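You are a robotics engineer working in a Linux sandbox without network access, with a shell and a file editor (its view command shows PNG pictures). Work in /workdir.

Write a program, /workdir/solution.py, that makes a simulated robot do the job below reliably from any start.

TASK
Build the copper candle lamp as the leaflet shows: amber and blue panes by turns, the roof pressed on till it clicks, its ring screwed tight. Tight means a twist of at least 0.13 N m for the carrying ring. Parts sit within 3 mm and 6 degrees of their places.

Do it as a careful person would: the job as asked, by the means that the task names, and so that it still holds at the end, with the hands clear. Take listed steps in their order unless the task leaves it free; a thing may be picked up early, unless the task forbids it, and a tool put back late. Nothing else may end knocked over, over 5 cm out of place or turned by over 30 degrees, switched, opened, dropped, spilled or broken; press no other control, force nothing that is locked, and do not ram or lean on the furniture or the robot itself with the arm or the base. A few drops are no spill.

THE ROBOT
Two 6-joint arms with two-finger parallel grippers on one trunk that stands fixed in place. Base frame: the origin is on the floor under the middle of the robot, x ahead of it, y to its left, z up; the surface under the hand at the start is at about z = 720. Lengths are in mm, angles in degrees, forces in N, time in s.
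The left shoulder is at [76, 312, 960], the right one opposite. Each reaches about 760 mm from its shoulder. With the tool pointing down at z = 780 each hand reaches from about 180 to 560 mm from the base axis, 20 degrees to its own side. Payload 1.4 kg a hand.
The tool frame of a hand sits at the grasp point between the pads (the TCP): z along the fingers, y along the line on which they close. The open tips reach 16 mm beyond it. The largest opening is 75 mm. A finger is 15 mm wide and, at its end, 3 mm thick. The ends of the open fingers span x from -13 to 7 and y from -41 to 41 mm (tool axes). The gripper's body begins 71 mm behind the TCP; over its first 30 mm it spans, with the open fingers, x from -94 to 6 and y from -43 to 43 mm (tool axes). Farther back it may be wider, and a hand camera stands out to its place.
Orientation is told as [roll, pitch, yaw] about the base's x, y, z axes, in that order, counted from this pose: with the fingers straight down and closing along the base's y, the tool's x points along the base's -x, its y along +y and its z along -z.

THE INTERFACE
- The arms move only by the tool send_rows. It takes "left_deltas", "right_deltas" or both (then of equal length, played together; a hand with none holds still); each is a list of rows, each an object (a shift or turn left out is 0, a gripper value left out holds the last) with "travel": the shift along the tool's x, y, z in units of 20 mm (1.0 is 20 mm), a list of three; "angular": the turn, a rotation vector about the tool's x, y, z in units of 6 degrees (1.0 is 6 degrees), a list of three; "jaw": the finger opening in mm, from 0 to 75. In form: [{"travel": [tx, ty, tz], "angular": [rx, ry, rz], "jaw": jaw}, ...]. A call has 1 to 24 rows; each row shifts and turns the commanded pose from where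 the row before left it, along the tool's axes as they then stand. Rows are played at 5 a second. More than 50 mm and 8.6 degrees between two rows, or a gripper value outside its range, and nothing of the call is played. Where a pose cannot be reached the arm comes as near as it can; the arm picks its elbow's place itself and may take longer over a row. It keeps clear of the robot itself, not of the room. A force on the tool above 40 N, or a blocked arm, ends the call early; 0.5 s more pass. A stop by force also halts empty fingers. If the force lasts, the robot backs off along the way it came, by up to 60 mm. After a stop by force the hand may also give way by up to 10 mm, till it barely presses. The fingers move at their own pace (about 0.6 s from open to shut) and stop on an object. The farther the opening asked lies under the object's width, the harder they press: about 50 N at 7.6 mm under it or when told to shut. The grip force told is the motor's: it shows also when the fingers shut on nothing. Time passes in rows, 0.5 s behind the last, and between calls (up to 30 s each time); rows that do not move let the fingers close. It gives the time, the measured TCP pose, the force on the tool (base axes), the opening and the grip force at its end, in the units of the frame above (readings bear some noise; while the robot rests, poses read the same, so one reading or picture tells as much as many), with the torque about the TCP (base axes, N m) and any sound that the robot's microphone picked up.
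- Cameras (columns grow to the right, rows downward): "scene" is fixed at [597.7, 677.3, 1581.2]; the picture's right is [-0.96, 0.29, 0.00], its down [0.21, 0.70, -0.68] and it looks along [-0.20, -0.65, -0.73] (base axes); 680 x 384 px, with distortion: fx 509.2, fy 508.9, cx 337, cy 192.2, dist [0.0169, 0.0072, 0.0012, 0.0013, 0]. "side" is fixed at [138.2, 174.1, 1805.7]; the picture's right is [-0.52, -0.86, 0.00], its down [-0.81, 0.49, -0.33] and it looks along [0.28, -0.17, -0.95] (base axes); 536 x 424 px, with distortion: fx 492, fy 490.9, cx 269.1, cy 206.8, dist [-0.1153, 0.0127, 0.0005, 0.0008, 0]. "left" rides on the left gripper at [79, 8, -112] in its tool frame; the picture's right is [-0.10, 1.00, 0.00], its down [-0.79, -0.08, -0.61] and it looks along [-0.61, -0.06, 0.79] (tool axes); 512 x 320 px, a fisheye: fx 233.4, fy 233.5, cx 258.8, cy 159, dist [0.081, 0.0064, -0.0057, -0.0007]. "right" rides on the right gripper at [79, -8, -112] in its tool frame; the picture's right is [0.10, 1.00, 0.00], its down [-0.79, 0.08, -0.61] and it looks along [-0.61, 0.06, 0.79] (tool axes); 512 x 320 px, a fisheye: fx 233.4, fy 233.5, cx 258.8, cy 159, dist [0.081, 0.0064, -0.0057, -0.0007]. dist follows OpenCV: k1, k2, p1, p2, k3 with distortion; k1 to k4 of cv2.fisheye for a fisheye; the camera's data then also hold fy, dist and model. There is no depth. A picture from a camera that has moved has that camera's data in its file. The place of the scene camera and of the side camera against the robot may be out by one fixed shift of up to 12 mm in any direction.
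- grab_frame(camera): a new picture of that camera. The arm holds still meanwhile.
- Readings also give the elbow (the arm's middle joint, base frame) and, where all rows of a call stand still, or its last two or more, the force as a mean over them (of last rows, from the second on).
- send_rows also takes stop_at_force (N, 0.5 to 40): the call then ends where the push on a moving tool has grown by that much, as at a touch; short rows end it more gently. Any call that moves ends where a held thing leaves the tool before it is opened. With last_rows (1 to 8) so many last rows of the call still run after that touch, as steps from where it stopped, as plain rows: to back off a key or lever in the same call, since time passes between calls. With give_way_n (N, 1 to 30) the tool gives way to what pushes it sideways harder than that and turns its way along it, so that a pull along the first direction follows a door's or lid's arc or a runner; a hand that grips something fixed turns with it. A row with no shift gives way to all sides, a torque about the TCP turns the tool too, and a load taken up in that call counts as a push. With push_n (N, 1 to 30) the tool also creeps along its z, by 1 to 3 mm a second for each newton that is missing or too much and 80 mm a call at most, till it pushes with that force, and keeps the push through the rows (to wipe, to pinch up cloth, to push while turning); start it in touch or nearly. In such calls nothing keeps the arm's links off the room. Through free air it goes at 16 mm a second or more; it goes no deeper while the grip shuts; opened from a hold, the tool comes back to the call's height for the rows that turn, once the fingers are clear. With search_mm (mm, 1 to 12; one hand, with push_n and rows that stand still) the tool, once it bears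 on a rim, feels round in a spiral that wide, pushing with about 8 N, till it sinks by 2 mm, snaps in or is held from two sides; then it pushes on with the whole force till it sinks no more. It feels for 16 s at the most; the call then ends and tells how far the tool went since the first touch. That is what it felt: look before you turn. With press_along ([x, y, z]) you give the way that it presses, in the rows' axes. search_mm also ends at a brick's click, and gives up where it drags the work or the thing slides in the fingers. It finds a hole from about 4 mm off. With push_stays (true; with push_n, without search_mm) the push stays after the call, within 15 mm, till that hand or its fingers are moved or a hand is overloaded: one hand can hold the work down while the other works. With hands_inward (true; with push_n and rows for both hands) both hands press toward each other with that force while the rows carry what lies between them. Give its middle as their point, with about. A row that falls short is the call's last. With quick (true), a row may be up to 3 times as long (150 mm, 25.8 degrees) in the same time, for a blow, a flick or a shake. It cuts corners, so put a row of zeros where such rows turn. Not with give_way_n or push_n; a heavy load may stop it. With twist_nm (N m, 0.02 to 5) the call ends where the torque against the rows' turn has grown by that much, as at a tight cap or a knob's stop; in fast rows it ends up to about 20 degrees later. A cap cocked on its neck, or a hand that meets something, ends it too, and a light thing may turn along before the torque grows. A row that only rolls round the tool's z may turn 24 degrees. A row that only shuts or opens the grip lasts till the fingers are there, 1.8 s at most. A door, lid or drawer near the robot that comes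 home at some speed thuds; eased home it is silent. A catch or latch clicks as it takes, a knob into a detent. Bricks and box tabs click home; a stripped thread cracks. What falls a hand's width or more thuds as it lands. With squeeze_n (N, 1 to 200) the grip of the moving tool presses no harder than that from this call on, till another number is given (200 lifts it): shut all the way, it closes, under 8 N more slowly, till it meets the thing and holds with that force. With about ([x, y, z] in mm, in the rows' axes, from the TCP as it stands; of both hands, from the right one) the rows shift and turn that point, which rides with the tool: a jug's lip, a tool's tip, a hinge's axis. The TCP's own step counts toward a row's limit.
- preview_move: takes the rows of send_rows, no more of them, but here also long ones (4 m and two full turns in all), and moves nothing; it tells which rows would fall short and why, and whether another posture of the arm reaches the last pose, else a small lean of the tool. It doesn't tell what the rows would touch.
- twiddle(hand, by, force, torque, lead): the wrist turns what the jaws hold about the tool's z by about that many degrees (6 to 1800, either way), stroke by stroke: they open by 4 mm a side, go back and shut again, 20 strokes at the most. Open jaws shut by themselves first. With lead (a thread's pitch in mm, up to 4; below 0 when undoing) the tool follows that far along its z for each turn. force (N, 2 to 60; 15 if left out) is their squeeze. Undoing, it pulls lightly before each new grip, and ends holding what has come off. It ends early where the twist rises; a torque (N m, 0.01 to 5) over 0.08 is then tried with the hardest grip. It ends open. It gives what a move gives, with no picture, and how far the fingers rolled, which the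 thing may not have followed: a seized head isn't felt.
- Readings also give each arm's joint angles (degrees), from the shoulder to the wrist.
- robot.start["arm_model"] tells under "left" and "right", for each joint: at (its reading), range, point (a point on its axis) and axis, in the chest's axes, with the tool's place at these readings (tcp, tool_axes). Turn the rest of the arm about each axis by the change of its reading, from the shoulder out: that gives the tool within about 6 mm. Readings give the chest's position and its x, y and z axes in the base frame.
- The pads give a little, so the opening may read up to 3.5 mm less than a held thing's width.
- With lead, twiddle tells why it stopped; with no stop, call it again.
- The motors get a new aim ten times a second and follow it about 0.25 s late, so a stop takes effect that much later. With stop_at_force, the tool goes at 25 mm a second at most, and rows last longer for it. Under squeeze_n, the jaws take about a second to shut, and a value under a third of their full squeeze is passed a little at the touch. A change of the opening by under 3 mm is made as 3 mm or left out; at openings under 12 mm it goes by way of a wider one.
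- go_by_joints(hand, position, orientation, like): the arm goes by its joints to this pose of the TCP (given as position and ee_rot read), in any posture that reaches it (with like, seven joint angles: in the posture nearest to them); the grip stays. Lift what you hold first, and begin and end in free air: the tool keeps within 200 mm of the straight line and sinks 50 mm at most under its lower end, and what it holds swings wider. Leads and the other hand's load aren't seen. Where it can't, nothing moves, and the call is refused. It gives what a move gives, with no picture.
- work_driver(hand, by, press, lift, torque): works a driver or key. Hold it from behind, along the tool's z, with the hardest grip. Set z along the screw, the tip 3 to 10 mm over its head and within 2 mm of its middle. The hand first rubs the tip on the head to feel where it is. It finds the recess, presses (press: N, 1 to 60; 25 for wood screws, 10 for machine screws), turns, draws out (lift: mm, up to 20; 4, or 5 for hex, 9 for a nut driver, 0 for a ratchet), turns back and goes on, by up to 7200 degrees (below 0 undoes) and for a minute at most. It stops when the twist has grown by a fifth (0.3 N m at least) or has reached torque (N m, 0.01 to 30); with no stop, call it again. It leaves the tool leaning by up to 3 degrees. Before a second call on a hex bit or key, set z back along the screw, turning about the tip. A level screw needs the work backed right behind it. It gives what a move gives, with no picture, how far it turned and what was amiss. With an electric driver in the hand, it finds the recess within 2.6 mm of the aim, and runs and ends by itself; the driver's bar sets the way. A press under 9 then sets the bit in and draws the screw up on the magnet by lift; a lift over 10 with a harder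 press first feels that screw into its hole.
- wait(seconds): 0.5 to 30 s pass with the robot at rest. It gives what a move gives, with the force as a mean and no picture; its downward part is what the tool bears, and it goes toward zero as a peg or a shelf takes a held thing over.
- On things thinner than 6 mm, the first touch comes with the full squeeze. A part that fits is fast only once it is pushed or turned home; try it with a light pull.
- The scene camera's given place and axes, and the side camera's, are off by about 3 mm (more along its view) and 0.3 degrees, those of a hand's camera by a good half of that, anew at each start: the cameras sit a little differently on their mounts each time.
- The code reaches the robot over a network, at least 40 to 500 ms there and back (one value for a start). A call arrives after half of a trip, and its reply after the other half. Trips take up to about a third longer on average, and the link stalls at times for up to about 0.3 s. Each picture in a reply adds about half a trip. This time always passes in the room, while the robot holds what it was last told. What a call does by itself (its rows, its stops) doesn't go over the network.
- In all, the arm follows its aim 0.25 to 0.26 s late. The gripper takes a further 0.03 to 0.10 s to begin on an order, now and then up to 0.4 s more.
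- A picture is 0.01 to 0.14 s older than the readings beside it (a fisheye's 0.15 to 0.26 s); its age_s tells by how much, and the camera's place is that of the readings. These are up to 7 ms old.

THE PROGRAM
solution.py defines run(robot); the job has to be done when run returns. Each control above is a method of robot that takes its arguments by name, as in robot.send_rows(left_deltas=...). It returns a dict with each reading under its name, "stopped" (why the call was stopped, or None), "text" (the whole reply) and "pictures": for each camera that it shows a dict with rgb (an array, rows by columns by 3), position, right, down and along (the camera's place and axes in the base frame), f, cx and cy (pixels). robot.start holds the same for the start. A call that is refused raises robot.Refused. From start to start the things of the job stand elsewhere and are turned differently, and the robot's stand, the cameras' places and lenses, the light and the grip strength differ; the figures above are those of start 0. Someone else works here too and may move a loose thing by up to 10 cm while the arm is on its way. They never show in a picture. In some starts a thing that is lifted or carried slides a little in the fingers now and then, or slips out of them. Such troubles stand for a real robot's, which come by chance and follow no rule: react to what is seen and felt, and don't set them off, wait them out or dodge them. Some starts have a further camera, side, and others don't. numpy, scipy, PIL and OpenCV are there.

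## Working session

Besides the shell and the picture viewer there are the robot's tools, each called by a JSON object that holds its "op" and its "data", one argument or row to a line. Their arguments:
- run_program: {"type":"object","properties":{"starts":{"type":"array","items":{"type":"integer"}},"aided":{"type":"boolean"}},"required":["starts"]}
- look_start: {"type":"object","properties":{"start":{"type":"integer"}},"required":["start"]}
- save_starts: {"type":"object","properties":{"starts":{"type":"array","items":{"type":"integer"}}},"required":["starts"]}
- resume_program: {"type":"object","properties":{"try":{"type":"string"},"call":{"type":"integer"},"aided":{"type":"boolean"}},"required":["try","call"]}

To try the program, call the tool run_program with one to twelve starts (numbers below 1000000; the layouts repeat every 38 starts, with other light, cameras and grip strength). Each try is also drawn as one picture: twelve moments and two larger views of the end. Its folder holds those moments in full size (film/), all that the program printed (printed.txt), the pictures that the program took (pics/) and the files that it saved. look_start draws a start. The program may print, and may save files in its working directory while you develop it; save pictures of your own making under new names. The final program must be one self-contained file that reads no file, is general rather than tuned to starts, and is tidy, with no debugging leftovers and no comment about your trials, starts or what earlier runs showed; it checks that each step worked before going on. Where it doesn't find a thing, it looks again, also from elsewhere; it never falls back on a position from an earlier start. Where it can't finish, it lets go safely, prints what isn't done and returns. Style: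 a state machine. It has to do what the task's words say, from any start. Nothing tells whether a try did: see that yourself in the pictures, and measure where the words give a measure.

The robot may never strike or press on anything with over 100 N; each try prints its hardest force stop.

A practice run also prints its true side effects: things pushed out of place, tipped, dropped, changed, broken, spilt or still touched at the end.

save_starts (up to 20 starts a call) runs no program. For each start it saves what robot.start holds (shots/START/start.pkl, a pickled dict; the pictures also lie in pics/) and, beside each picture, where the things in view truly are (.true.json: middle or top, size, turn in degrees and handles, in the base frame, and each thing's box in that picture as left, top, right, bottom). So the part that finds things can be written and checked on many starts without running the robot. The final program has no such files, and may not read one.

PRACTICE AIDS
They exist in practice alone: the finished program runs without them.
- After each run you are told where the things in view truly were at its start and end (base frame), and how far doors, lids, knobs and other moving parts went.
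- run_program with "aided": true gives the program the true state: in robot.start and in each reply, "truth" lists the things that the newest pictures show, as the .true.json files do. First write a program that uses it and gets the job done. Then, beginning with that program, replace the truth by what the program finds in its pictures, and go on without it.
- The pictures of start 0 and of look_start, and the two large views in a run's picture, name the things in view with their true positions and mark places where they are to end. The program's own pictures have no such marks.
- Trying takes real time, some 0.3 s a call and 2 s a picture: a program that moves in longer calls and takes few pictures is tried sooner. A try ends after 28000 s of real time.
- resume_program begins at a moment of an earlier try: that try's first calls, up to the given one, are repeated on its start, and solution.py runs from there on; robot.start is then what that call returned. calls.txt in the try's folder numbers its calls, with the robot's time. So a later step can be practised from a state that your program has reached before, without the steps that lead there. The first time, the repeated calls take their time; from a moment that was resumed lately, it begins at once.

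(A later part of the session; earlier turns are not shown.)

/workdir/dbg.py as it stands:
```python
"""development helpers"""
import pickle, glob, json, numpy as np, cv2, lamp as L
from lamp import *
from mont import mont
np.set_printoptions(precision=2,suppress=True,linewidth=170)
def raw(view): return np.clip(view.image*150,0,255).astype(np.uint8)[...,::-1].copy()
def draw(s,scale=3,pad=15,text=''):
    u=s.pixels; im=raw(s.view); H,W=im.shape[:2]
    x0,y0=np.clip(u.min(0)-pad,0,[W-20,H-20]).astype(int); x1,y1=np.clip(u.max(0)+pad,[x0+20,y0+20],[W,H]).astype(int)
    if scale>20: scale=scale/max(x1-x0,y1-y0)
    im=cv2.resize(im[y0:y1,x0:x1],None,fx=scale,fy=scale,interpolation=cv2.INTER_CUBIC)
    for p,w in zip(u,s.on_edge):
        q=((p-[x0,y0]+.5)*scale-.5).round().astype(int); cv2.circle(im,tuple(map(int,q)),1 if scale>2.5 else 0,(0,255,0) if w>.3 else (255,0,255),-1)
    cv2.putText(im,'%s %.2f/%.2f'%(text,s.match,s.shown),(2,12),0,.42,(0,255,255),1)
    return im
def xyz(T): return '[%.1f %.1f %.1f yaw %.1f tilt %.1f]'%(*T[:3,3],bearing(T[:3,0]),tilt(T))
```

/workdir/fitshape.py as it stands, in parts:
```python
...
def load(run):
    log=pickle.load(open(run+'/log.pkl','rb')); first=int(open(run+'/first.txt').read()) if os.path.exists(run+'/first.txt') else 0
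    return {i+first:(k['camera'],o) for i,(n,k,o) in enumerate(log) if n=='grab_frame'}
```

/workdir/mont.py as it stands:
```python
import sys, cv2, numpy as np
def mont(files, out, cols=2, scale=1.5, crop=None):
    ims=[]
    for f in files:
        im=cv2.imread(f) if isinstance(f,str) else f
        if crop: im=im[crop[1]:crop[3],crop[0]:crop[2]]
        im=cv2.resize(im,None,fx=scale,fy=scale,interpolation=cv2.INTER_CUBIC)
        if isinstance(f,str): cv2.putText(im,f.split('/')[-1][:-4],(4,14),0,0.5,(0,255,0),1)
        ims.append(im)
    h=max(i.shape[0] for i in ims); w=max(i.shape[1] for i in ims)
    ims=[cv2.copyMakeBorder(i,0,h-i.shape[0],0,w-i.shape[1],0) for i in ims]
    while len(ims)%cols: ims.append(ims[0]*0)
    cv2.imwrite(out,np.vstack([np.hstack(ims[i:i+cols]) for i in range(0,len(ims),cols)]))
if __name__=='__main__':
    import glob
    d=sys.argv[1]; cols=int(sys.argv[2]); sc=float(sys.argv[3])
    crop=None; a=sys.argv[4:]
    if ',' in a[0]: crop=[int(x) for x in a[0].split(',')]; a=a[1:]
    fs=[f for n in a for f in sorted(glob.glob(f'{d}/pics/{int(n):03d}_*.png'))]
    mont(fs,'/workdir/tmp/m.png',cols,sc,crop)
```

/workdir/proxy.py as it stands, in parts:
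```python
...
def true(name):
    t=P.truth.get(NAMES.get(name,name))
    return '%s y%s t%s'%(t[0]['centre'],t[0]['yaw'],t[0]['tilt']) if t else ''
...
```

```bash
cd /workdir && cat src/f_job.py; cat proxy.py; cat lg.sh; cat lay.py
```

```text
# ---------------------------------------------------------------- handling the parts

PARKING = {"left": tool_pose((290, 370, 1010), 0, 10), "right": tool_pose((290, -225, 1010), 15, 10)}
PAD = np.array([-3.0, 0.0, 7.0])
STANDOFF = shift(z=-55)
HOLDER_SEAT, CANDLE_SEAT, PANE_SEAT, ROOF_SEAT = 13.0, 41.0, 20.0, 112.0


def grips_at(point, yaws, leans):
    """Tool poses, in a part's own frame, that bring the pads to either side of a point."""
    return [tool_pose(point, yaw, lean) @ shift(*-PAD) for yaw in yaws for lean in leans]


class Handling:
    """How a part is held and where it goes.

    grips are tool poses in the part's frame, seats its poses in the lamp's frame.
    lift takes it clear of where it stood; hover is the height over its seat at which it clears the posts,
    entry the height at which it begins to go in, and drop the height at which it is let go.
    """

    def __init__(self, grips, width, squeeze, seats, lift, hover, entry, drop=0.0):
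        self.grips, self.width, self.squeeze, self.seats = grips, width, squeeze, seats
        self.lift, self.hover, self.entry, self.drop = lift, hover, entry, drop
        self.gape = min(width + 20, 66)


Plan = collections.namedtuple("Plan", "rating name arm grip seats", defaults=(0, None, None, None, None))


def turned(seat, step):
    return [seat @ turn(z=yaw) for yaw in range(0, 360, step)]


ALL_ROUND = range(0, 360, 15)
SLOTS = [turn(z=30 + 60 * k) @ shift(SLOT_APOTHEM, 0, PANE_SEAT) for k in range(6)]
POST_GRIPS = [turn(z=60 * k) @ grip for k in range(6) for grip in grips_at((POST_RADIUS, 0, 106), (0, 180), (0, 12, 24, 36))]
PANE_GRIPS = grips_at((0, 0, PANE_HEIGHT - 8), (0, 180), (0, 8, 16, 24, 32))
HANDLING = {
    FRAME: Handling(POST_GRIPS, 18, 60, [], 5, 0, 0),
    HOLDER: Handling(grips_at((0, 0, 41), ALL_ROUND, (18, 24, 30, 36)), 30, 35, turned(shift(z=HOLDER_SEAT), 5),
                     30, 122, FLOOR_HEIGHT - HOLDER_SEAT),
    CANDLE: Handling(grips_at((0, 0, 44), ALL_ROUND, (10, 18, 26, 34)), 22, 15, turned(shift(z=CANDLE_SEAT), 5),
                     30, 94, HOLDER_SEAT + HOLDER_HEIGHT - CANDLE_SEAT),
    ROOF: Handling(grips_at((0, 0, 74), range(0, 360, 10), (0, 15, 25, 35, 45)), 26, 60, turned(shift(z=ROOF_SEAT), 60),
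                   30, 30, POST_TOP - ROOF_SEAT),
    **{shape: Handling(PANE_GRIPS, PANE_WIDTH, 18, [], 100, 114, POST_TOP - PANE_SEAT, 26) for shape in PANE.values()},
}


class Job:
    def __init__(self, robot):
        self.robot, self.reply = robot, robot.start
        self.calibration, self.room = Calibration(robot.start), Room()
        self.things = self.room.things
        self.arms = {side: Arm(self, side) for side in SHOULDER}
        self.scout = Scout(self)

    def park(self, arm):
        if gap(arm.pose, PARKING[arm.side])[0] > 25:
            arm.travel(PARKING[arm.side])

    # -- choosing

    @staticmethod
    def comfort(arm, tools, free_space):
        """How well an arm passes through some poses; below zero if it can't."""
        joints = [arm.joints_for(tool) for tool in tools]
        margin = min(joint_margin(each) for each in joints) - 1
        if margin < 0:
            return margin
        room = min(free_space(each) for each in joints) - 1
        if room < 0:
            return room
        return np.sqrt(min(margin, 25) / 25 * min(room, 12) / 12) * np.cos(np.radians(joints[0][5]) / 3)

    def rate_pick(self, arm, name):
        """A function that rates a grip on a thing where it stands."""
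        thing, handling = self.things[name], HANDLING[SHAPES[name]]
        free_space = arm.gauge(handling.gape, ignore=(name, "arm"))

        def rate(grip):
            tool = thing.pose @ grip
            return self.comfort(arm, [tool, tool @ STANDOFF, shift(z=handling.lift) @ tool], free_space)
        return rate

    def rate_place(self, arm, name):
        """A function that rates a grip and a seat for putting a part in."""
        frame, handling = self.things["frame"], HANDLING[SHAPES[name]]
        free_space, known = arm.gauge(handling.width + 8, ignore=(name, "arm")), {}

        def rate(grip, seat):
            key = tuple(np.round(seat @ grip, 2).ravel())
            if key not in known:
                tool = frame.pose @ seat @ grip
                behind_post = abs(wrap(bearing((seat @ grip)[:3, 1]), 60)) > 8 and SHAPES[name] in (HOLDER, CANDLE)
                heights = np.linspace(handling.drop, handling.hover, 4)
                known[key] = -1 if behind_post else self.comfort(arm, [shift(z=z) @ tool for z in heights], free_space)
            return known[key]
        return rate

    def plan(self, name, seats):
        """The best way of taking a part to one of its seats."""
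        plans = [Plan()]
        for arm in self.arms.values():
            rate_pick, rate_place = self.rate_pick(arm, name), self.rate_place(arm, name)
            for grip in HANDLING[SHAPES[name]].grips:
                pick = rate_pick(grip)
                if pick > 0:
                    plans.append(Plan(pick * max(rate_place(grip, seat) for seat in seats), name, arm, grip, seats))
        return max(plans, key=lambda plan: plan.rating)

    def plan_panes(self):
        """The plan for the next pane, rated by the hardest of all that are left."""
        frame, schemes = self.things["frame"], []
        filled = {round((bearing(thing.place[:3, 3]) - 30) / 60) % 6: name for name, thing in self.things.items()
                  if thing.parent is frame and name in RACK_SLOTS}
        left = [name for name in RACK_SLOTS if name not in filled.values()]
        plans = {(name, k): self.plan(name, [SLOTS[k], SLOTS[k] @ turn(z=180)]) for name in left for k in range(6) if k not in filled}
        for order in itertools.permutations(set(range(6)) - set(filled)):
            if len({(k + ("blue" in name)) % 2 for k, name in [*zip(order, left), *filled.items()]}) == 1:
                schemes.append([plans[pair] for pair in zip(left, order)])
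        best = max(schemes, key=lambda scheme: sorted(plan.rating for plan in scheme))
        return best[0]._replace(rating=min(plan.rating for plan in best))

    # -- picking

    def close_in(self, arm, name, grip, tolerance):
        """Moves the hand, by sight, to a pose given in a thing's frame."""
        thing = self.things[name]
        arm.nudge(thing.pose @ grip @ inverse(arm.pose))
        for _ in range(3):
            before = thing.pose
            self.scout.sight(arm.look(), name)
            thing.pose = untwisted(thing.shape, thing.pose, before)
            if gap(before, thing.pose)[0] > 12:
                raise Lost(name)
            if np.linalg.norm((inverse(arm.pose) @ thing.pose @ grip)[:3, 3] * [0.7, 1, 0.6]) < tolerance:
                return
            arm.nudge(thing.pose @ grip @ inverse(arm.pose))

    def grasp(self, arm, name, grip):
        thing, handling = self.things[name], HANDLING[SHAPES[name]]
        self.park(arm.other)
        arm.jaws(handling.gape)
        arm.travel(thing.pose @ grip @ STANDOFF)
        before = thing.pose
        self.scout.sight(arm.look(), name)
        thing.pose = untwisted(thing.shape, thing.pose, before)
        self.close_in(arm, name, grip @ shift(z=-22), 3)
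        self.close_in(arm, name, grip, 1.8)
        opening = arm.jaws(0, handling.squeeze)
        if not -5 < opening - handling.width < 3:
            raise Trouble(f"the fingers did not close on the {name}")

    def pick(self, arm, name, grip):
        thing, handling = self.things[name], HANDLING[SHAPES[name]]
        self.grasp(arm, name, grip)
        arm.held, arm.held_name = Thing(thing.shape, inverse(arm.pose) @ thing.pose, arm), name
        del self.things[name]
        arm.glide(shift(z=handling.lift) @ arm.aim, rest=1)
        self.scout.sight_held(arm.look(), arm, JUST_GRIPPED)

    def let_go(self, arm, parent=None):
        """Opens the fingers and draws the hand back; the part is recorded where it was held."""
        thing, name = arm.held, arm.held_name
        self.things[name] = Thing(thing.shape, inverse(parent.pose) @ thing.pose if parent else thing.pose, parent)
        arm.jaws(min(HANDLING[thing.shape].width + 9, OPEN))
        arm.held = arm.held_name = None
        arm.resume()
        arm.glide(shift(z=30) @ arm.aim)

    # -- moving the frame

    def frame_spots(self):
        """Free places that the frame can be slid to, the handiest first."""
        frame = self.things["frame"]
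        here = frame.pose[:3, 3] * [1, 1, 0] + TABLE * UP
        others = {name: thing for name, thing in self.things.items() if frame not in (thing, thing.parent)}
        distances = solids_gauge([(thing.pose, thing.shape.solids) for thing in others.values()])
        spots = lattice(np.arange(max(self.scout.front + 72, 290), 560, 8), np.arange(-200, 280, 8), (TABLE,))
        ways = np.linspace(here, spots, 15) + 10 * UP
        room = distances(ways.reshape(-1, 3)).reshape(15, -1)
        free = (room[-1] > 92) & (room.min(0) > min(86, room[0, 0] - 1))
        far = {side: np.linalg.norm((spots - shoulder)[:, :2], axis=1) for side, shoulder in SHOULDER.items()}
        cost = np.maximum(far["left"] - 400, 0) + np.maximum(far["right"] - 510, 0) + 0.1 * np.linalg.norm(spots - here, axis=1)
        for name in others.keys() & {"holder", "candle", "ring"}:
            cost += np.maximum(150 - np.linalg.norm(spots - others[name].centre, axis=1), 0)
        poses = []
        for spot in spots[free][np.argsort(cost[free])][:40:4]:
            yaw = bearing(frame.pose[:3, 0])
            poses.append(shift(*spot) @ turn(z=yaw + wrap(bearing(spot - SHOULDER["left"]) + 30 - yaw, 60)))
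        return poses

    def plan_fetch(self):
        """The arm, grip and place for sliding the frame to a handier place; None if there is none."""
        frame = self.things["frame"]
        inside = [name for name, thing in self.things.items() if frame in (thing, thing.parent)]
        for spot in self.frame_spots():
            plans = []
            for arm in self.arms.values():
                rate_pick, free_space = self.rate_pick(arm, "frame"), arm.gauge(38, ignore=inside + ["arm"])
                for grip in POST_GRIPS:
                    way = [between(frame.pose, spot, share) @ grip for share in (0.3, 0.6, 1)]
                    if rate_pick(grip) > 0:
                        plans.append((rate_pick(grip) * self.comfort(arm, way + [shift(z=30) @ way[-1]], free_space), arm, grip))
            rating, arm, grip = max(plans, key=lambda plan: plan[0], default=(0, None, None))
            if rating > 0:
                return arm, grip, spot
        return None

    def fetch_frame(self, arm, grip, spot):
        frame = self.things["frame"]
        self.grasp(arm, "frame", grip)
        held, raised = inverse(arm.aim) @ frame.pose, shift(z=HANDLING[FRAME].lift)
        way = [raised @ between(frame.pose, spot, share) for share in np.linspace(0, 1, 5)] + [spot]
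        arm.glide(*[where @ inverse(held) for where in way], speed=50, spin=15, rest=1)
        frame.pose = spot
        arm.jaws(38)
        arm.glide(shift(z=30) @ arm.aim, rest=1)
        self.scout.sight(arm.look(), "frame")

    # -- putting in

    def watch(self, arm, part=True):
        """Sights the frame, and the held part in the same picture."""
        observed = arm.held.shape in (ROOF, RING)
        view = (arm.other if observed else arm).look()
        if part:
            self.scout.sight_held(view, arm, FROM_OTHER_HAND if observed else UNMOVED)
        self.scout.sight(view, "frame")

    def offset(self, arm, place):
        return (inverse(self.things["frame"].pose) @ arm.held.pose)[:3, 3] - place[:3, 3]

    def align(self, arm, place, tolerance, part=True):
        """Brings the held part to a place in the lamp, by sight."""
        for _ in range(6):
            goal = untwisted(arm.held.shape, self.things["frame"].pose @ place, arm.held.pose)
            arm.nudge(goal @ inverse(arm.held.pose))
            self.watch(arm, part)
            if np.linalg.norm(self.offset(arm, place)[:2]) < tolerance:
                return

    def post_observer(self, arm, target):
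        """Sets the other hand where its camera sees a point from the side."""
        observer = arm.other
        for distance in (220, 260, 310, 370):
            spots = observer.viewpoints(target, distance, leans=(35, 45, 55))
            if spots:
                across = arm.pose[:3, 1]
                return observer.travel(max(spots, key=lambda tool: abs(tool[:3, 2] @ across) + tool[2, 2] + observer.margin(tool) / 100))
        raise Trouble(f"the {observer.side} hand finds no place to watch from")

    def carry(self, arm, seats):
        """Takes the held part to above the best of its seats; returns that seat."""
        handling, grip = HANDLING[arm.held.shape], inverse(arm.held.place)
        rate = self.rate_place(arm, arm.held_name)
        seat = max(seats, key=lambda seat: rate(grip, seat))
        arm.travel(shift(z=handling.hover) @ self.things["frame"].pose @ seat @ grip)
        if arm.held.shape in (ROOF, RING):
            self.post_observer(arm, apply(self.things["frame"].pose @ seat, (0, 0, 0)))
        self.watch(arm)
        return seat

    def lower_inside(self, arm, seat):
        """Lowers the holder or the candle between the posts and feels it into its seat."""
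        handling = HANDLING[arm.held.shape]
        self.align(arm, shift(z=handling.hover) @ seat, 3)
        self.align(arm, shift(z=handling.entry + 22) @ seat, 2.5, part=False)
        self.align(arm, shift(z=handling.entry + 4) @ seat, 1.2, part=False)
        arm.press(5, search_mm=4)
        self.watch(arm, part=False)

    def slide_pane(self, arm, seat):
        """Finds the grooves with the pane's lower corners and lowers it as far as the fingers allow."""
        handling = HANDLING[arm.held.shape]
        for _ in range(8):
            self.align(arm, shift(z=handling.entry + 3) @ seat, 1.0)
            across, start = arm.held.pose[:3, 1], arm.aim
            height = self.offset(arm, seat)[2] - handling.entry
            wiggle = [(0, 0), (0, 3), (-1, 4), (1, 5), (-1.5, 6), (1.5, 7), (0, 8)]
            arm.glide(*[shift(*(aside * across - (height + down) * UP)) @ start for aside, down in wiggle], speed=15, rest=2)
            self.watch(arm)
            off = inverse(seat)[:3, :3] @ self.offset(arm, seat)
            if abs(off[0]) < 3 and off[2] < handling.entry - 3:
                break
            arm.glide(shift(z=3) @ start, speed=30)
        else:
            raise Trouble(f"the {arm.held_name} does not find its grooves")
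        for height in (60, handling.drop):
            arm.nudge(self.things["frame"].pose @ shift(z=height) @ seat @ inverse(arm.held.pose))
            self.watch(arm)


def untwisted(shape, where, like):
    """For a round part, the same pose turned about its own axis to be nearest to another."""
    if shape not in (HOLDER, CANDLE):
        return where
    return where @ turn(z=bearing((inverse(where) @ like)[:3, 0]))
from dbg import *
import traceback, builtins, os, functools, time
LOG=None; P=None; TILES=[]
def log(*a):
    global LOG
    if LOG is None: LOG=open('log.txt','w')
    builtins.print('[%d]'%(P.n if P else 0),*a,file=LOG,flush=True)
L.print=log
class Proxy:
    """counts calls, keeps replies"""
    def __init__(s,robot,first=0):
        global P; P=s
        s.r=robot; s.start=robot.start; s.Refused=robot.Refused; s.n=first; s.log=[('start',{},robot.start)]; s.truth={}
        s.note(robot.start)
    def note(s,o):
        new={}
        for t in o.get('truth') or []: new.setdefault(t['name'],[]).append(t)
        s.truth.update(new)
    def __getattr__(s,name):
        if name.startswith('__'): raise AttributeError(name)
        f=getattr(s.r,name)
        def call(**k):
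            o=f(**k); s.n+=1; s.log.append((name,k,o)); s.note(o)
            if o.get('stopped'): log('  STOP',o['stopped'][:170])
            snd=[l for l in o['text'].split('\n') if 'sound' in l.lower() or 'microphone' in l.lower() or 'heard' in l.lower()]
            if snd: log('  SOUND',snd)
            return o
        return call
    def save(s): pickle.dump(s.log,open('log.pkl','wb')); pickle.dump(TILES,open('tiles.pkl','wb'))
class Pk(pickle.Pickler):
    def persistent_id(s,o):
        if isinstance(o,Shape):
            for k,v in SHAPES.items():
                if v is o: return k
        if isinstance(o,Proxy): return 'robot'
class Up(pickle.Unpickler):
    def persistent_load(s,k): return P if k=='robot' else SHAPES[k]
def snapshot(job,tag,extra=None):
    rep=job.reply; job.reply={k:v for k,v in rep.items() if k!='pictures'}
    Pk(open('snap_%s.pkl'%tag,'wb')).dump((job,P.n,extra)); job.reply=rep; log('SNAP',tag)
def restore(path):
    job,n,extra=Up(open(path,'rb')).load()
    if P: P.n=n; open('first.txt','w').write(str(n))
    return job,extra
NAMES={'frame':'copper frame','roof':'copper roof','holder':'candle holder','candle':'short candle','ring':'carrying ring'}
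def true(name):
    t=P.truth.get(NAMES.get(name,name))
    return '%s y%s t%s'%(t[0]['centre'],t[0]['yaw'],t[0]['tilt']) if t else ''
def after(cls,name,f):
    if not hasattr(cls,name): return
    g=getattr(cls,name)
    @functools.wraps(g)
    def w(*a,**k):
        r=g(*a,**k); f(r,*a,**k); return r
    setattr(cls,name,w)
LAST=[None]
after(Sighting,'__init__',lambda r,s,*a,**k: LAST.__setitem__(0,s))
def keep(s,text):
    if s is not None and hasattr(s,'pixels'): TILES.append((P.n,text,cv2.imencode('.png',draw(s,330,text='%d %s'%(P.n,text)))[1]))
def sighted(name):
    g=getattr(Scout,name)
    def w(sc,view,what,*a,**k):
        nm=what if isinstance(what,str) else 'held '+what.held_name
        s=None
        try: s=g(sc,view,what,*a,**k); return s
        finally:
            s=s or LAST[0]; keep(s,nm)
            log('  see',nm,'%.2f/%.2f'%(s.match,s.shown),xyz(s.pose) if isinstance(what,str) else ('grip',apply(inverse(what.pose)@s.pose,s.shape.centre).round(1),'tilt %.1f'%tilt(s.pose)),true(what) if isinstance(what,str) else '')
    setattr(Scout,name,w)
sighted('sight'); sighted('sight_held')
after(Scout,'candidates',lambda r,s,v,name,*a: log('cand',name,len(v),[(round(float(x),2),round(float(b.match),2),*map(int,b.pose[:2,3]),int(tilt(b.pose))) for x,b in r[:3]]))
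after(Arm,'jaws',lambda r,a,o,*b,**k: log('  jaws',a.side,round(o),'->',r,'N',a.reading('grasp_force')))
def truerel(name):
    f=P.truth.get('copper frame'); t=P.truth.get(NAMES.get(name,name.rsplit(' ',1)[0]))
    if not f or not t: return ''
    f=f[0]; t=min(t,key=lambda t:np.linalg.norm(np.subtract(t['centre'],f['centre'])[:2])-t['centre'][2]*('pane' in name))
    return '%s z%s t%s ft%s'%(np.subtract(t['centre'],f['centre'])[:2],t['foot_top_z'][0]-720,t['tilt'],f['tilt'])
def rel(job,arm):
    T=inverse(job.things['frame'].pose)@arm.held.pose; return T
after(Job,'watch',lambda r,j,arm,*a,**k: log('  rel',xyz(rel(j,arm)),'F',arm.reading('force'),'lag',(arm.pose-arm.aim)[:3,3].round(1),'true',truerel(arm.held_name)))
def guarded(robot,f):
    p=Proxy(robot)
    try: f(p)
    except Exception: log(traceback.format_exc(limit=-4)); builtins.print(traceback.format_exc(limit=-1))
    p.save()
#!/bin/bash
# lg.sh [pattern] : logs of the newest run
cd /workdir/runs; n=$(ls | sort | tail -1 | cut -d_ -f1); for d in ${n}_*; do echo "== $d"; grep -E "${1:-.}" $d/log.txt | cut -c1-${2:-230}; done
import json,glob,numpy as np
def layout(s):
    D={}
    for f in glob.glob(f'/workdir/shots/{s}/pics/*.true.json'):
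        d=json.load(open(f)); d=d if isinstance(d,list) else d.get('things',d)
        for t in d:
            L=D.setdefault(t['name'],[])
            if not any(np.linalg.norm(np.subtract(t['centre'],u['centre']))<3 for u in L): L.append(t)
    return D
if __name__=='__main__':
    for s in range(38):
        D=layout(s); pg=D.get('button peg')
        g=lambda n: np.array(D[n][0]['centre'][:2]) if n in D else np.full(2,np.nan)
        if pg: p=np.min([t['centre'][:2] for t in pg],0); c=p+[-129,-959]
        else: c=np.full(2,np.nan)
        pan=np.mean([t['centre'][:2] for n in('amber pane','blue pane') for t in D.get(n,[])],0)
        f=lambda v:'%4.0f,%4.0f'%tuple(v)
        print('%2d'%s,'corner',f(c),'| F',f(g('copper frame')),'H',f(g('candle holder')),'C',f(g('short candle')),'Rf',f(g('copper roof')),'Rg',f(g('carrying ring')),'%4.0f'%(D['carrying ring'][0]['yaw'] if 'carrying ring' in D else np.nan),'P',f(pan),'%4.0f'%D['blue pane'][0]['yaw'])
```

```bash
cd /workdir && python3 lay.py; ls runs | tail -30; cat dbg.py; cat sim0.py; cat pic.py; cat tiles.py; ls start0/pics; grep -i -E "ring" shots/0/pics/000_side.true.json | head; python3 -c "
import json
d=json.load(open('shots/0/pics/000_side.true.json'))
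d=d if isinstance(d,list) else d.get('things',d)
for t in d:
  if 'ring' in t['name'] or 'roof' in t['name']: print(t)
"
```

```text
 0 corner  311,-519 | F  460, -56 H  440,-229 C  370,  97 Rf  572,-253 Rg  460,-386  161 P  537, 176 -113
 1 corner  311,-469 | F  446,  -5 H  446,-338 C  363, 208 Rf  575,-230 Rg  449,-144  162 P  558, 200  -88
 2 corner  311,-369 | F  408, -50 H  539,  20 C  361, 169 Rf  572,-144 Rg  430,-213   66 P  538, 264  -98
 3 corner  261,-469 | F  487, -27 H  360,   5 C  313, 132 Rf  564,-235 Rg  388,-170   51 P  450, 242 -124
 4 corner  211,-519 | F  408, -27 H  284,-127 C  266,  56 Rf  453,-282 Rg  274,-196   88 P  329, 194 -101
 5 corner  261,-519 | F  484, -56 H  333,  -8 C  318, 129 Rf  522,-271 Rg  367,-236  -38 P  452, 165  -77
 6 corner  211,-369 | F  345,  73 H  508, 159 C  285, 294 Rf  474,-146 Rg  262,-221  102 P  450, 332 -101
 7 corner  361,-419 | F  571,  28 H  429,  19 C  392,  82 Rf  609,-180 Rg  472,-270   33 P  506, 249 -105
 8 corner  361,-469 | F  547,  30 H  389,  34 C  395, 136 Rf  611,-257 Rg  424, -71   96 P  549, 228  -91
 9 corner  311,-419 | F  491,  27 H  448,-167 C  324, 113 Rf  575,-180 Rg  379,-215  -80 P  530, 307 -106
10 corner  261,-469 | F  406, -14 H  524,-202 C  358, 107 Rf  499,-353 Rg  425,-209  168 P  479, 246  -57
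11 corner  361,-519 | F  523, -32 H  440,-233 C  382, -74 Rf  625,-280 Rg  403,-161 -174 P  528, 176  -77
12 corner  211,-419 | F  364,  62 H  247, 263 C  216,  70 Rf  451,-133 Rg  349,-257 -149 P  384, 285  -91
13 corner  261,-319 | F  322,  -3 H  399,-228 C  410, 147 Rf  527, -86 Rg  385,-146  -77 P  470, 284 -101
14 corner  311,-419 | F  481,  19 H  603, -29 C  347, -34 Rf  543,-229 Rg  380,-198  -36 P  515, 280  -82
15 corner  361,-469 | F  505,  19 H  386, -43 C  398, 111 Rf  510,-282 Rg  506,-136  -27 P  483, 238  -91
16 corner  311,-419 | F  379,  42 H  546, -21 C  332, 163 Rf  567,-175 Rg  457,-250  177 P  482, 302  -57
17 corner  361,-419 | F  500, -23 H  641, -59 C  473, 148 Rf  527,-311 Rg  432,-184   82 P  522, 291  -76
18 corner  261,-469 | F  498,  35 H  389, -97 C  405, 244 Rf  509,-261 Rg  351,-250 -156 P  507, 222  -90
19 corner  361,-419 | F  567,  -8 H  425, -82 C  407, 198 Rf  596,-257 Rg  420,-302  -77 P  552, 272  -57
20 corner  311,-469 | F  516,   0 H  354, -42 C  407, -22 Rf  617,-252 Rg  427,-260 -138 P  463, 250  -80
21 corner  311,-519 | F  527, -32 H  387,-136 C  401,  58 Rf  561,-250 Rg  438,-254   16 P  526, 198  -93
22 corner  261,-469 | F  484,  -9 H  397,-363 C  344, 102 Rf  501,-210 Rg  317,-238  142 P  494, 210  -90
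23 corner  261,-519 | F  468, -20 H  546,-158 C  347, -50 Rf  512,-279 Rg  332,-152 -100 P  428, 177 -104
24 corner  311,-519 | F  421, -50 H  488,-284 C  390, 109 Rf  629,-280 Rg  493,-388  -61 P  520, 180  -95
25 corner  261,-369 | F  455,  48 H  602, -49 C  299, 228 Rf  544,-236 Rg  390,-175    1 P  459, 321 -104
26 corner  261,-469 | F  506,  14 H  321,  -2 C  320, 118 Rf  477,-313 Rg  484,-126  177 P  495, 220 -109
27 corner  261,-419 | F  486,  77 H  390,-161 C  358, 219 Rf  514,-211 Rg  452, -64  -48 P  521, 279  -89
28 corner  311,-419 | F  431, -26 H  359,-195 C  505, 132 Rf  668,-203 Rg  444,-214   43 P  436, 296 -118
29 corner  311,-469 | F  449, -63 H  387,  60 C  417, 206 Rf  571,-239 Rg  413,-190 -169 P  527, 174  -97
30 corner  311,-419 | F  548,  29 H  389, -70 C  353,  48 Rf  544,-182 Rg  422,-157  113 P  468, 240  -85
31 corner  361,-519 | F  525, -90 H  448,-383 C  555,  18 Rf  613,-290 Rg  452,-288  -80 P  489, 186  -88
32 corner  261,-469 | F  452, -39 H  349,-200 C  385,  88 Rf  504,-226 Rg  309, -23   87 P  478, 217  -95
33 corner  311,-469 | F  484,   4 H  529,-132 C  365, 178 Rf  579,-260 Rg  382,-177 -153 P  518, 224  -98
34 corner  311,-469 | F  543,   5 H  380,-190 C  355, 107 Rf  557,-216 Rg  381, -24  106 P  531, 240 -108
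35 corner  261,-519 | F  457, -40 H  302, -92 C  323, 156 Rf  491,-369 Rg  353,-282  166 P  473, 165  -79
36 corner  211,-469 | F  425, -55 H  294, -74 C  248, 130 Rf  545,-287 Rg  362,-227   83 P  368, 185  -90
37 corner  261,-419 | F  475,  71 H  334,   5 C  365, 120 Rf  479,-129 Rg  335,-107 -151 P  485, 309  -84
003_start0
004_start0
005_start0
006_start0
006_start10
006_start25
007_start12
007_start13
007_start31
007_start7
008_start0
008_start22
008_start31
009_start0
009_start22
010_start0
010_start22
011_start0
011_start22
012_start0
013_start0
014_start0
015_start0
016_start0
"""development helpers"""
import pickle, glob, json, numpy as np, cv2, lamp as L
from lamp import *
from mont import mont
np.set_printoptions(precision=2,suppress=True,linewidth=170)
def raw(view): return np.clip(view.image*150,0,255).astype(np.uint8)[...,::-1].copy()
def draw(s,scale=3,pad=15,text=''):
    u=s.pixels; im=raw(s.view); H,W=im.shape[:2]
    x0,y0=np.clip(u.min(0)-pad,0,[W-20,H-20]).astype(int); x1,y1=np.clip(u.max(0)+pad,[x0+20,y0+20],[W,H]).astype(int)
    if scale>20: scale=scale/max(x1-x0,y1-y0)
    im=cv2.resize(im[y0:y1,x0:x1],None,fx=scale,fy=scale,interpolation=cv2.INTER_CUBIC)
    for p,w in zip(u,s.on_edge):
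        q=((p-[x0,y0]+.5)*scale-.5).round().astype(int); cv2.circle(im,tuple(map(int,q)),1 if scale>2.5 else 0,(0,255,0) if w>.3 else (255,0,255),-1)
    cv2.putText(im,'%s %.2f/%.2f'%(text,s.match,s.shown),(2,12),0,.42,(0,255,255),1)
    return im
def xyz(T): return '[%.1f %.1f %.1f yaw %.1f tilt %.1f]'%(*T[:3,3],bearing(T[:3,0]),tilt(T))
"""kinematic stand-in for the robot, to test planning offline"""
from dbg import *
class Fake:
    def __init__(s,n):
        s.start=pickle.load(open(f'/workdir/shots/{n}/start.pkl','rb')); s.o=dict(s.start); s.rows=0
    def send_rows(s,**k):
        for side in SHOULDER:
            T=read_pose(s.o,side)
            for r in k.get(side+'_deltas',[]):
                t=np.array(r.get('travel',[0,0,0]))*20; a=np.array(r.get('angular',[0,0,0]))*6
                assert np.linalg.norm(t)<50 and np.linalg.norm(a)<8.6,(t,a)
                T=T@shift(*t)@turn(*a); s.rows+=1
                if 'jaw' in r: s.o[side+'_opening']=r['jaw']
            s.o[side+'_position']=list(T[:3,3]); s.o[side+'_ee_rot']=Rotation.from_matrix(T[:3,:3]@np.diag([-1,1,-1.])).as_euler('xyz',degrees=True)
        s.o['stopped']=None; return dict(s.o)
    def grab_frame(s,camera): return s.start
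if __name__=='__main__':
  import time
  for n in range(38):
    f=Fake(n); j=Job(f); t=time.time()
    try: j.survey()
    except Trouble as e: print(n,e,[xyz(a.pose) for a in j.arms.values()],len(j.views))
    print(n,f.rows,'%.1f'%(time.time()-t),end='; ')
"""pic.py RUN cols scale [x0,y0,x1,y1] calls... -> tmp/m.png (raw pictures by call number)"""
import sys,pickle,glob,cv2,numpy as np
from mont import mont
run=sorted(glob.glob('/workdir/runs/'+sys.argv[1]+'*'))[0]; a=sys.argv[4:]; crop=None
if ',' in a[0]: crop=[int(x) for x in a[0].split(',')]; a=a[1:]
log=pickle.load(open(run+'/log.pkl','rb')); first=0
try: first=int(open(run+'/first.txt').read())
except Exception: pass
ims=[]
for n in a:
    name,k,o=log[int(n)-first]; im=o['pictures'][k['camera']]['rgb'][...,::-1].copy()
    if crop: im=im[crop[1]:crop[3],crop[0]:crop[2]].copy()
    cv2.putText(im,n,(2,10),0,.35,(0,255,0),1); ims.append(im)
mont(ims,'/workdir/tmp/m.png',int(sys.argv[2]),float(sys.argv[3]))
"""tiles.py RUN cols n1 n2 ... (call numbers; a-b ranges) [name filter] -> tmp/m.png"""
import sys,pickle,cv2,numpy as np,glob
run=sorted(glob.glob('/workdir/runs/'+sys.argv[1]+'*'))[0]; cols=int(sys.argv[2]); want=set(); flt=''
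for a in sys.argv[3:]:
    if not a[0].isdigit(): flt=a
    elif '-' in a: x,y=a.split('-'); want|=set(range(int(x),int(y)+1))
    else: want.add(int(a))
T=[cv2.imdecode(b,1) for n,t,b in pickle.load(open(run+'/tiles.pkl','rb')) if n in want and flt in t]
H=max(t.shape[0] for t in T); W=max(t.shape[1] for t in T); M=np.zeros((H*((len(T)+cols-1)//cols),W*min(cols,len(T)),3),np.uint8)
for i,t in enumerate(T): M[i//cols*H:][:t.shape[0],i%cols*W:][:,:t.shape[1]]=t
cv2.imwrite('/workdir/tmp/m.png',M); print(M.shape)
000_left.json
000_left.png
000_right.json
000_right.png
000_scene.json
000_scene.png
000_side.json
000_side.png
{"time_s": 0.0, "things": [{"name": "copper frame", "centre": [460.0, -56.0, 780.0], "size": [157.0, 136.0, 120.0], "yaw": -146.0, "tilt": 0, "foot_top_z": [720.0, 840.0], "box": [250, 148, 311, 227]}, {"name": "candle holder", "centre": [440.0, -229.0, 743.0], "size": [38.0, 38.0, 46.0], "yaw": 93.0, "tilt": 0, "foot_top_z": [720.0, 766.0], "box": [340, 157, 355, 175]}, {"name": "short candle", "centre": [370.0, 97.0, 750.0], "size": [22.0, 22.0, 61.0], "yaw": 65.0, "tilt": 0, "foot_top_z": [720.0, 781.0], "box": [237, 250, 248, 266]}, {"name": "amber pane", "centre": [509.0, 236.0, 777.0], "size": [53.0, 3.0, 98.0], "yaw": -113.0, "tilt": 0, "foot_top_z": [728.0, 826.0], "box": [137, 225, 170, 240]}, {"name": "blue pane", "centre": [474.0, 157.0, 777.0], "size": [53.0, 3.0, 98.0], "yaw": -113.0, "tilt": 0, "foot_top_z": [728.0, 826.0], "box": [179, 220, 208, 236]}, {"name": "amber pane", "centre": [520.0, 137.0, 777.0], "size": [53.0, 3.0, 98.0], "yaw": -113.0, "tilt": 0, "foot_top_z": [728.0, 826.0], "box": [176, 198, 207, 215]}, {"name": "blue pane", "centre": [554.0, 216.0, 777.0], "size": [53.0, 3.0, 98.0], "yaw": -113.0, "tilt": 0, "foot_top_z": [728.0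, 826.0], "box": [136, 202, 169, 219]}, {"name": "amber pane", "centre": [600.0, 196.0, 777.0], "size": [53.0, 3.0, 98.0], "yaw": -113.0, "tilt": 0, "foot_top_z": [728.0, 826.0], "box": [135, 181, 167, 199]}, {"name": "blue pane", "centre": [566.0, 117.0, 777.0], "size": [53.0, 3.0, 98.0], "yaw": -113.0, "tilt": 0, "foot_top_z": [728.0, 826.0], "box": [174, 176, 204, 194]}, {"name": "copper roof", "centre": [572.0, -253.0, 765.0], "size": [159.0, 138.0, 91.0], "yaw": -90.0, "tilt": 0, "foot_top_z": [720.0, 811.0], "box": [296, 97, 343, 140]}, {"name": "carrying ring", "centre": [460.0, -386.0, 728.0], "size": [39.0, 22.0, 50.0], "yaw": 161.0, "tilt": 102, "foot_top_z": [712.0, 744.0], "box": [385, 122, 405, 137]}, {"name": "button peg", "centre": [440.0, 440.0, 748.0], "size": [18.0, 18.0, 41.0], "yaw": 180.0, "tilt": 0, "foot_top_z": [728.0, 769.0], "box": [82, 305, 92, 315]}, {"name": "button peg", "centre": [490.0, 440.0, 748.0], "size": [18.0, 18.0, 41.0], "yaw": 180.0, "tilt": 0, "foot_top_z": [728.0, 769.0], "box": [72, 285, 83, 294]}, {"name": "cedar rail", "centre": [545.0, 440.0, 801.0], "size": [48.0, 28.0, 146.0], "yaw": -90.0, "tilt": 0, "foot_top_z": [728.0, 874.0], "box": [37, 247, 82, 280]}, {"name": "drilled stile", "centre": [390.0, 700.0, 738.0], "size": [270.0, 34.0, 36.0], "yaw": -90.0, "tilt": 0, "foot_top_z": [720.0, 756.0], "box": [18, 353, 52, 384]}, {"name": "rail rack", "centre": [525.0, 440.0, 733.0], "size": [70.0, 220.0, 26.0], "yaw": -90.0, "tilt": 0, "foot_top_z": [720.0, 746.0], "box": [56, 229, 112, 330]}]}
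{'name': 'copper roof', 'centre': [572.0, -253.0, 765.0], 'size': [159.0, 138.0, 91.0], 'yaw': -90.0, 'tilt': 0, 'foot_top_z': [720.0, 811.0], 'box': [296, 97, 343, 140]}
{'name': 'carrying ring', 'centre': [460.0, -386.0, 728.0], 'size': [39.0, 22.0, 50.0], 'yaw': 161.0, 'tilt': 102, 'foot_top_z': [712.0, 744.0], 'box': [385, 122, 405, 137]}
```

```bash
cd /workdir && ls runs/016_start0 runs/016_start0/film; ls runs/014_start0/film; ls tmp | head -50; tail -15 runs/016_start0/log.txt | cut -c1-250
```

```text
runs/016_start0:
calls.txt
film
film.png
first.txt
log.pkl
log.txt
pics
printed.txt
solution.py
tiles.pkl

runs/016_start0/film:
00_452s.png
01_452s.png
02_452s.png
03_452s.png
04_452s.png
05_452s.png
06_470s.png
07_470s.png
08_470s.png
09_470s.png
10_470s.png
11_470s.png
00_223s.png
01_236s.png
02_251s.png
03_282s.png
04_297s.png
05_317s.png
06_334s.png
07_353s.png
08_373s.png
09_417s.png
10_440s.png
11_458s.png
a.png
b.png
cal.pkl
cal2.pkl
e_job_old.py
f.pkl
leaf.png
m.png
m1.png
m2.png
m3.png
[324]   see held roof 0.65/0.56 ('grip', array([18.7,  5.4, 29.1]), 'tilt 3.3') 
[324]   see frame 0.00/0.17 [379.8 58.7 718.2 yaw 51.3 tilt 0.7] [396.0, 62.0, 780.0] y-130.0 t0
[324] Traceback (most recent call last):
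  File "/workdir/proxy.py", line 54, in w
    r=g(*a,**k); f(r,*a,**k); return r
  File "/workdir/lamp.py", line 1312, in watch
    self.scout.sight(view, "frame")
    ~~~~~~~~~~~~~~~~^^^^^^^^^^^^^^^
  File "/workdir/proxy.py", line 65, in w
    try: s=g(sc,view,what,*a,**k); return s
           ~^^^^^^^^^^^^^^^^^^^^^
  File "/workdir/lamp.py", line 1066, in sight
    raise Lost(name)
lamp.Lost: the frame is not where it was
```

View /workdir/start0/pics/000_scene.png

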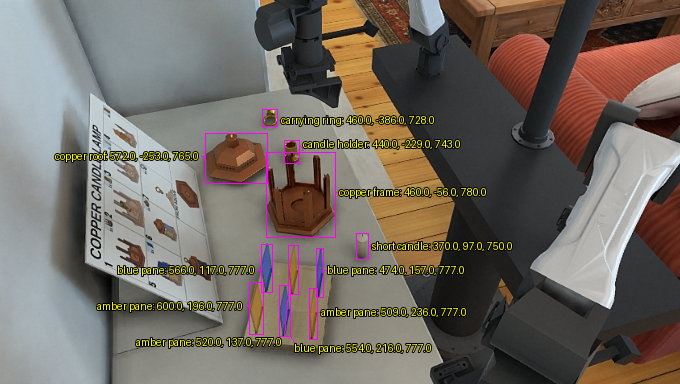

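```bash
cd /workdir && grep -E "rel|SOUND|STOP|\['" runs/016_start0/log.txt | cut -c1-260; python3 - <<'E'
import pickle
log=pickle.load(open('/workdir/runs/016_start0/log.pkl','rb'))
for i,(n,k,o) in enumerate(log):
    if n=='send_rows': print(307+i,{a:b for a,b in k.items() if 'deltas' not in a and a!='press_along'},o['clock'],o['right_position'],o['right_ee_rot'],o['right_force'],o['right_ft_torque'])
print(log[-4][2]['text']); print([ (k,v) for k,v in log[-4][2].items() if k not in('text','pictures','truth') and not k.startswith(('left','right'))])
E
python3 - <<'E'
import json,glob
for f in glob.glob('/workdir/runs/016_start0/*.txt'): print(f)
E
```

```text
[308]   rel [-8.2 -1.7 134.1 yaw -0.3 tilt 0.7] F [0.5, 0.3, -1.1] lag [-0.8 -4.3 -2.8] true [-3. -7.] z133.0 t1 ft0
[310]   rel [-2.0 -1.1 132.2 yaw -0.1 tilt 0.1] F [-1.8, -3.3, -3.1] lag [-1.  -3.9 -3.4] true [ 0. -3.] z131.0 t1 ft0
[312]   rel [-0.5 -0.1 132.4 yaw 0.2 tilt 0.1] F [-1.1, -2.5, -1.8] lag [-1.1 -4.2 -3. ] true [ 0. -1.] z131.0 t1 ft0
[314]   rel [2.1 1.3 127.7 yaw 0.5 tilt 0.5] F [-0.3, 0.5, -1.6] lag [-0.5 -3.  -1.8] true [2. 1.] z127.0 t1 ft0
[316]   rel [0.3 0.5 125.1 yaw -0.2 tilt 0.2] F [0.0, -0.5, -1.2] lag [-0.9 -2.  -1.6] true [1. 0.] z124.0 t1 ft0
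[317]   STOP stopped in row 2 (right hand): it sank and bears again, or is held from two sides; the commanded pose is now the measured one
[317] ['clock: 462.3', "right joints allow a turn about the tool's z of: [110.0, -120.0]", 'the right tool went since the first touch: [0.7, 1.1, -6.9]', 'stopped in row 2 (right hand): it sank and bears again, or is held from two sides; the commanded pose is 
[318]   rel [1.0 1.6 112.8 yaw -0.5 tilt 1.2] F [0.8, 0.3, 3.1] lag [0. 0. 0.] true [0. 2.] z111.0 t1 ft0
[319] ['clock: 464.9', "right joints allow a turn about the tool's z of: [110.0, -120.0]"]
[320]   rel [0.8 1.6 111.8 yaw -1.1 tilt 0.8] F [-2.5, -3.2, 10.9] lag [0. 0. 0.] true [0. 1.] z110.0 t1 ft0
[321]   SOUND ['heard: snap']
[321] ['clock: 467.5', "right joints allow a turn about the tool's z of: [110.0, -120.0]", 'heard: snap']
[322]   rel [1.5 3.4 110.8 yaw 1.6 tilt 0.9] F [-7.5, -8.0, 17.4] lag [0. 0. 0.] true [0. 0.] z111.0 t0 ft0
[323] ['clock: 470.1', "right joints allow a turn about the tool's z of: [110.0, -120.0]"]
309 {} 453.5 [376.0, 40.9, 937.7] [0.5, -45.6, 41.1] [-1.8, -3.3, -3.1] [-0.04, 0.06, 0.01]
311 {} 455.1 [376.1, 42.3, 937.8] [0.4, -45.7, 41.2] [-1.1, -2.5, -1.8] [-0.01, 0.0, 0.02]
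313 {} 456.7 [377.0, 43.9, 932.9] [0.4, -45.8, 41.2] [-0.3, 0.5, -1.6] [-0.05, 0.02, 0.03]
315 {} 458.3 [377.8, 42.2, 930.3] [0.4, -45.5, 41.1] [0.0, -0.5, -1.2] [-0.02, -0.01, -0.02]
317 {'push_n': 5, 'search_mm': 4} 462.3 [378.6, 43.7, 917.7] [1.2, -45.2, 40.0] [0.8, 0.3, 3.1] [0.0, -0.08, -0.01]
319 {'push_n': 12} 464.9 [378.4, 43.5, 915.1] [1.3, -45.4, 39.9] [-2.5, -3.2, 10.9] [-0.02, 0.18, 0.05]
321 {'push_n': 20} 467.5 [381.7, 47.5, 912.7] [1.6, -47.0, 39.6] [-7.5, -8.0, 17.4] [-0.23, 0.26, 0.04]
323 {'push_n': 28} 470.1 [392.1, 57.9, 905.6] [2.1, -51.7, 39.0] [-8.8, -7.9, 22.3] [-0.13, 0.14, -0.02]
clock: 467.5
left_position: [328.8, 137.7, 907.6]
left_ee_rot: [9.4, -57.0, -80.6]
left_force: [-0.4, 0.2, 0.1]
left_mean force: [0.08, 0.2, -0.03]
left_ft_torque: [0.01, 0.04, -0.03]
left_opening: 62.3
left_grasp_force: 0.0
left_joint angles: [13.7, -12.2, 0.0, 146.7, 4.1, 45.7, -44.3]
left_elbow: [25.0, 308.1, 1218.0]
right_position: [381.7, 47.5, 912.7]
right_ee_rot: [1.6, -47.0, 39.6]
right_force: [-7.5, -8.0, 17.4]
right_mean force: [-7.02, -6.57, 16.9]
right_ft_torque: [-0.23, 0.26, 0.04]
right_opening: 27.0
right_grasp_force: 49.8
right_joint angles: [48.3, 17.2, 0.0, 110.7, 5.3, 94.8, 6.0]
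right_elbow: [125.1, -227.1, 1211.9]
right joints allow a turn about the tool's z of: [110.0, -120.0]
chest position: [-0.2, -0.2, 959.9]
chest axes: [[1.0, 0.0, 0.0004], [0.0, 1.0, 0.0002], [-0.0004, -0.0002, 1.0]]
heard: snap
[('stopped', None), ('clock', 467.5), ('chest position', [-0.2, -0.2, 959.9]), ('chest axes', [[1.0, 0.0, 0.0004], [0.0, 1.0, 0.0002], [-0.0004, -0.0002, 1.0]]), ('heard', 'snap')]
/workdir/runs/016_start0/log.txt
/workdir/runs/016_start0/calls.txt
/workdir/runs/016_start0/printed.txt
/workdir/runs/016_start0/first.txt
```

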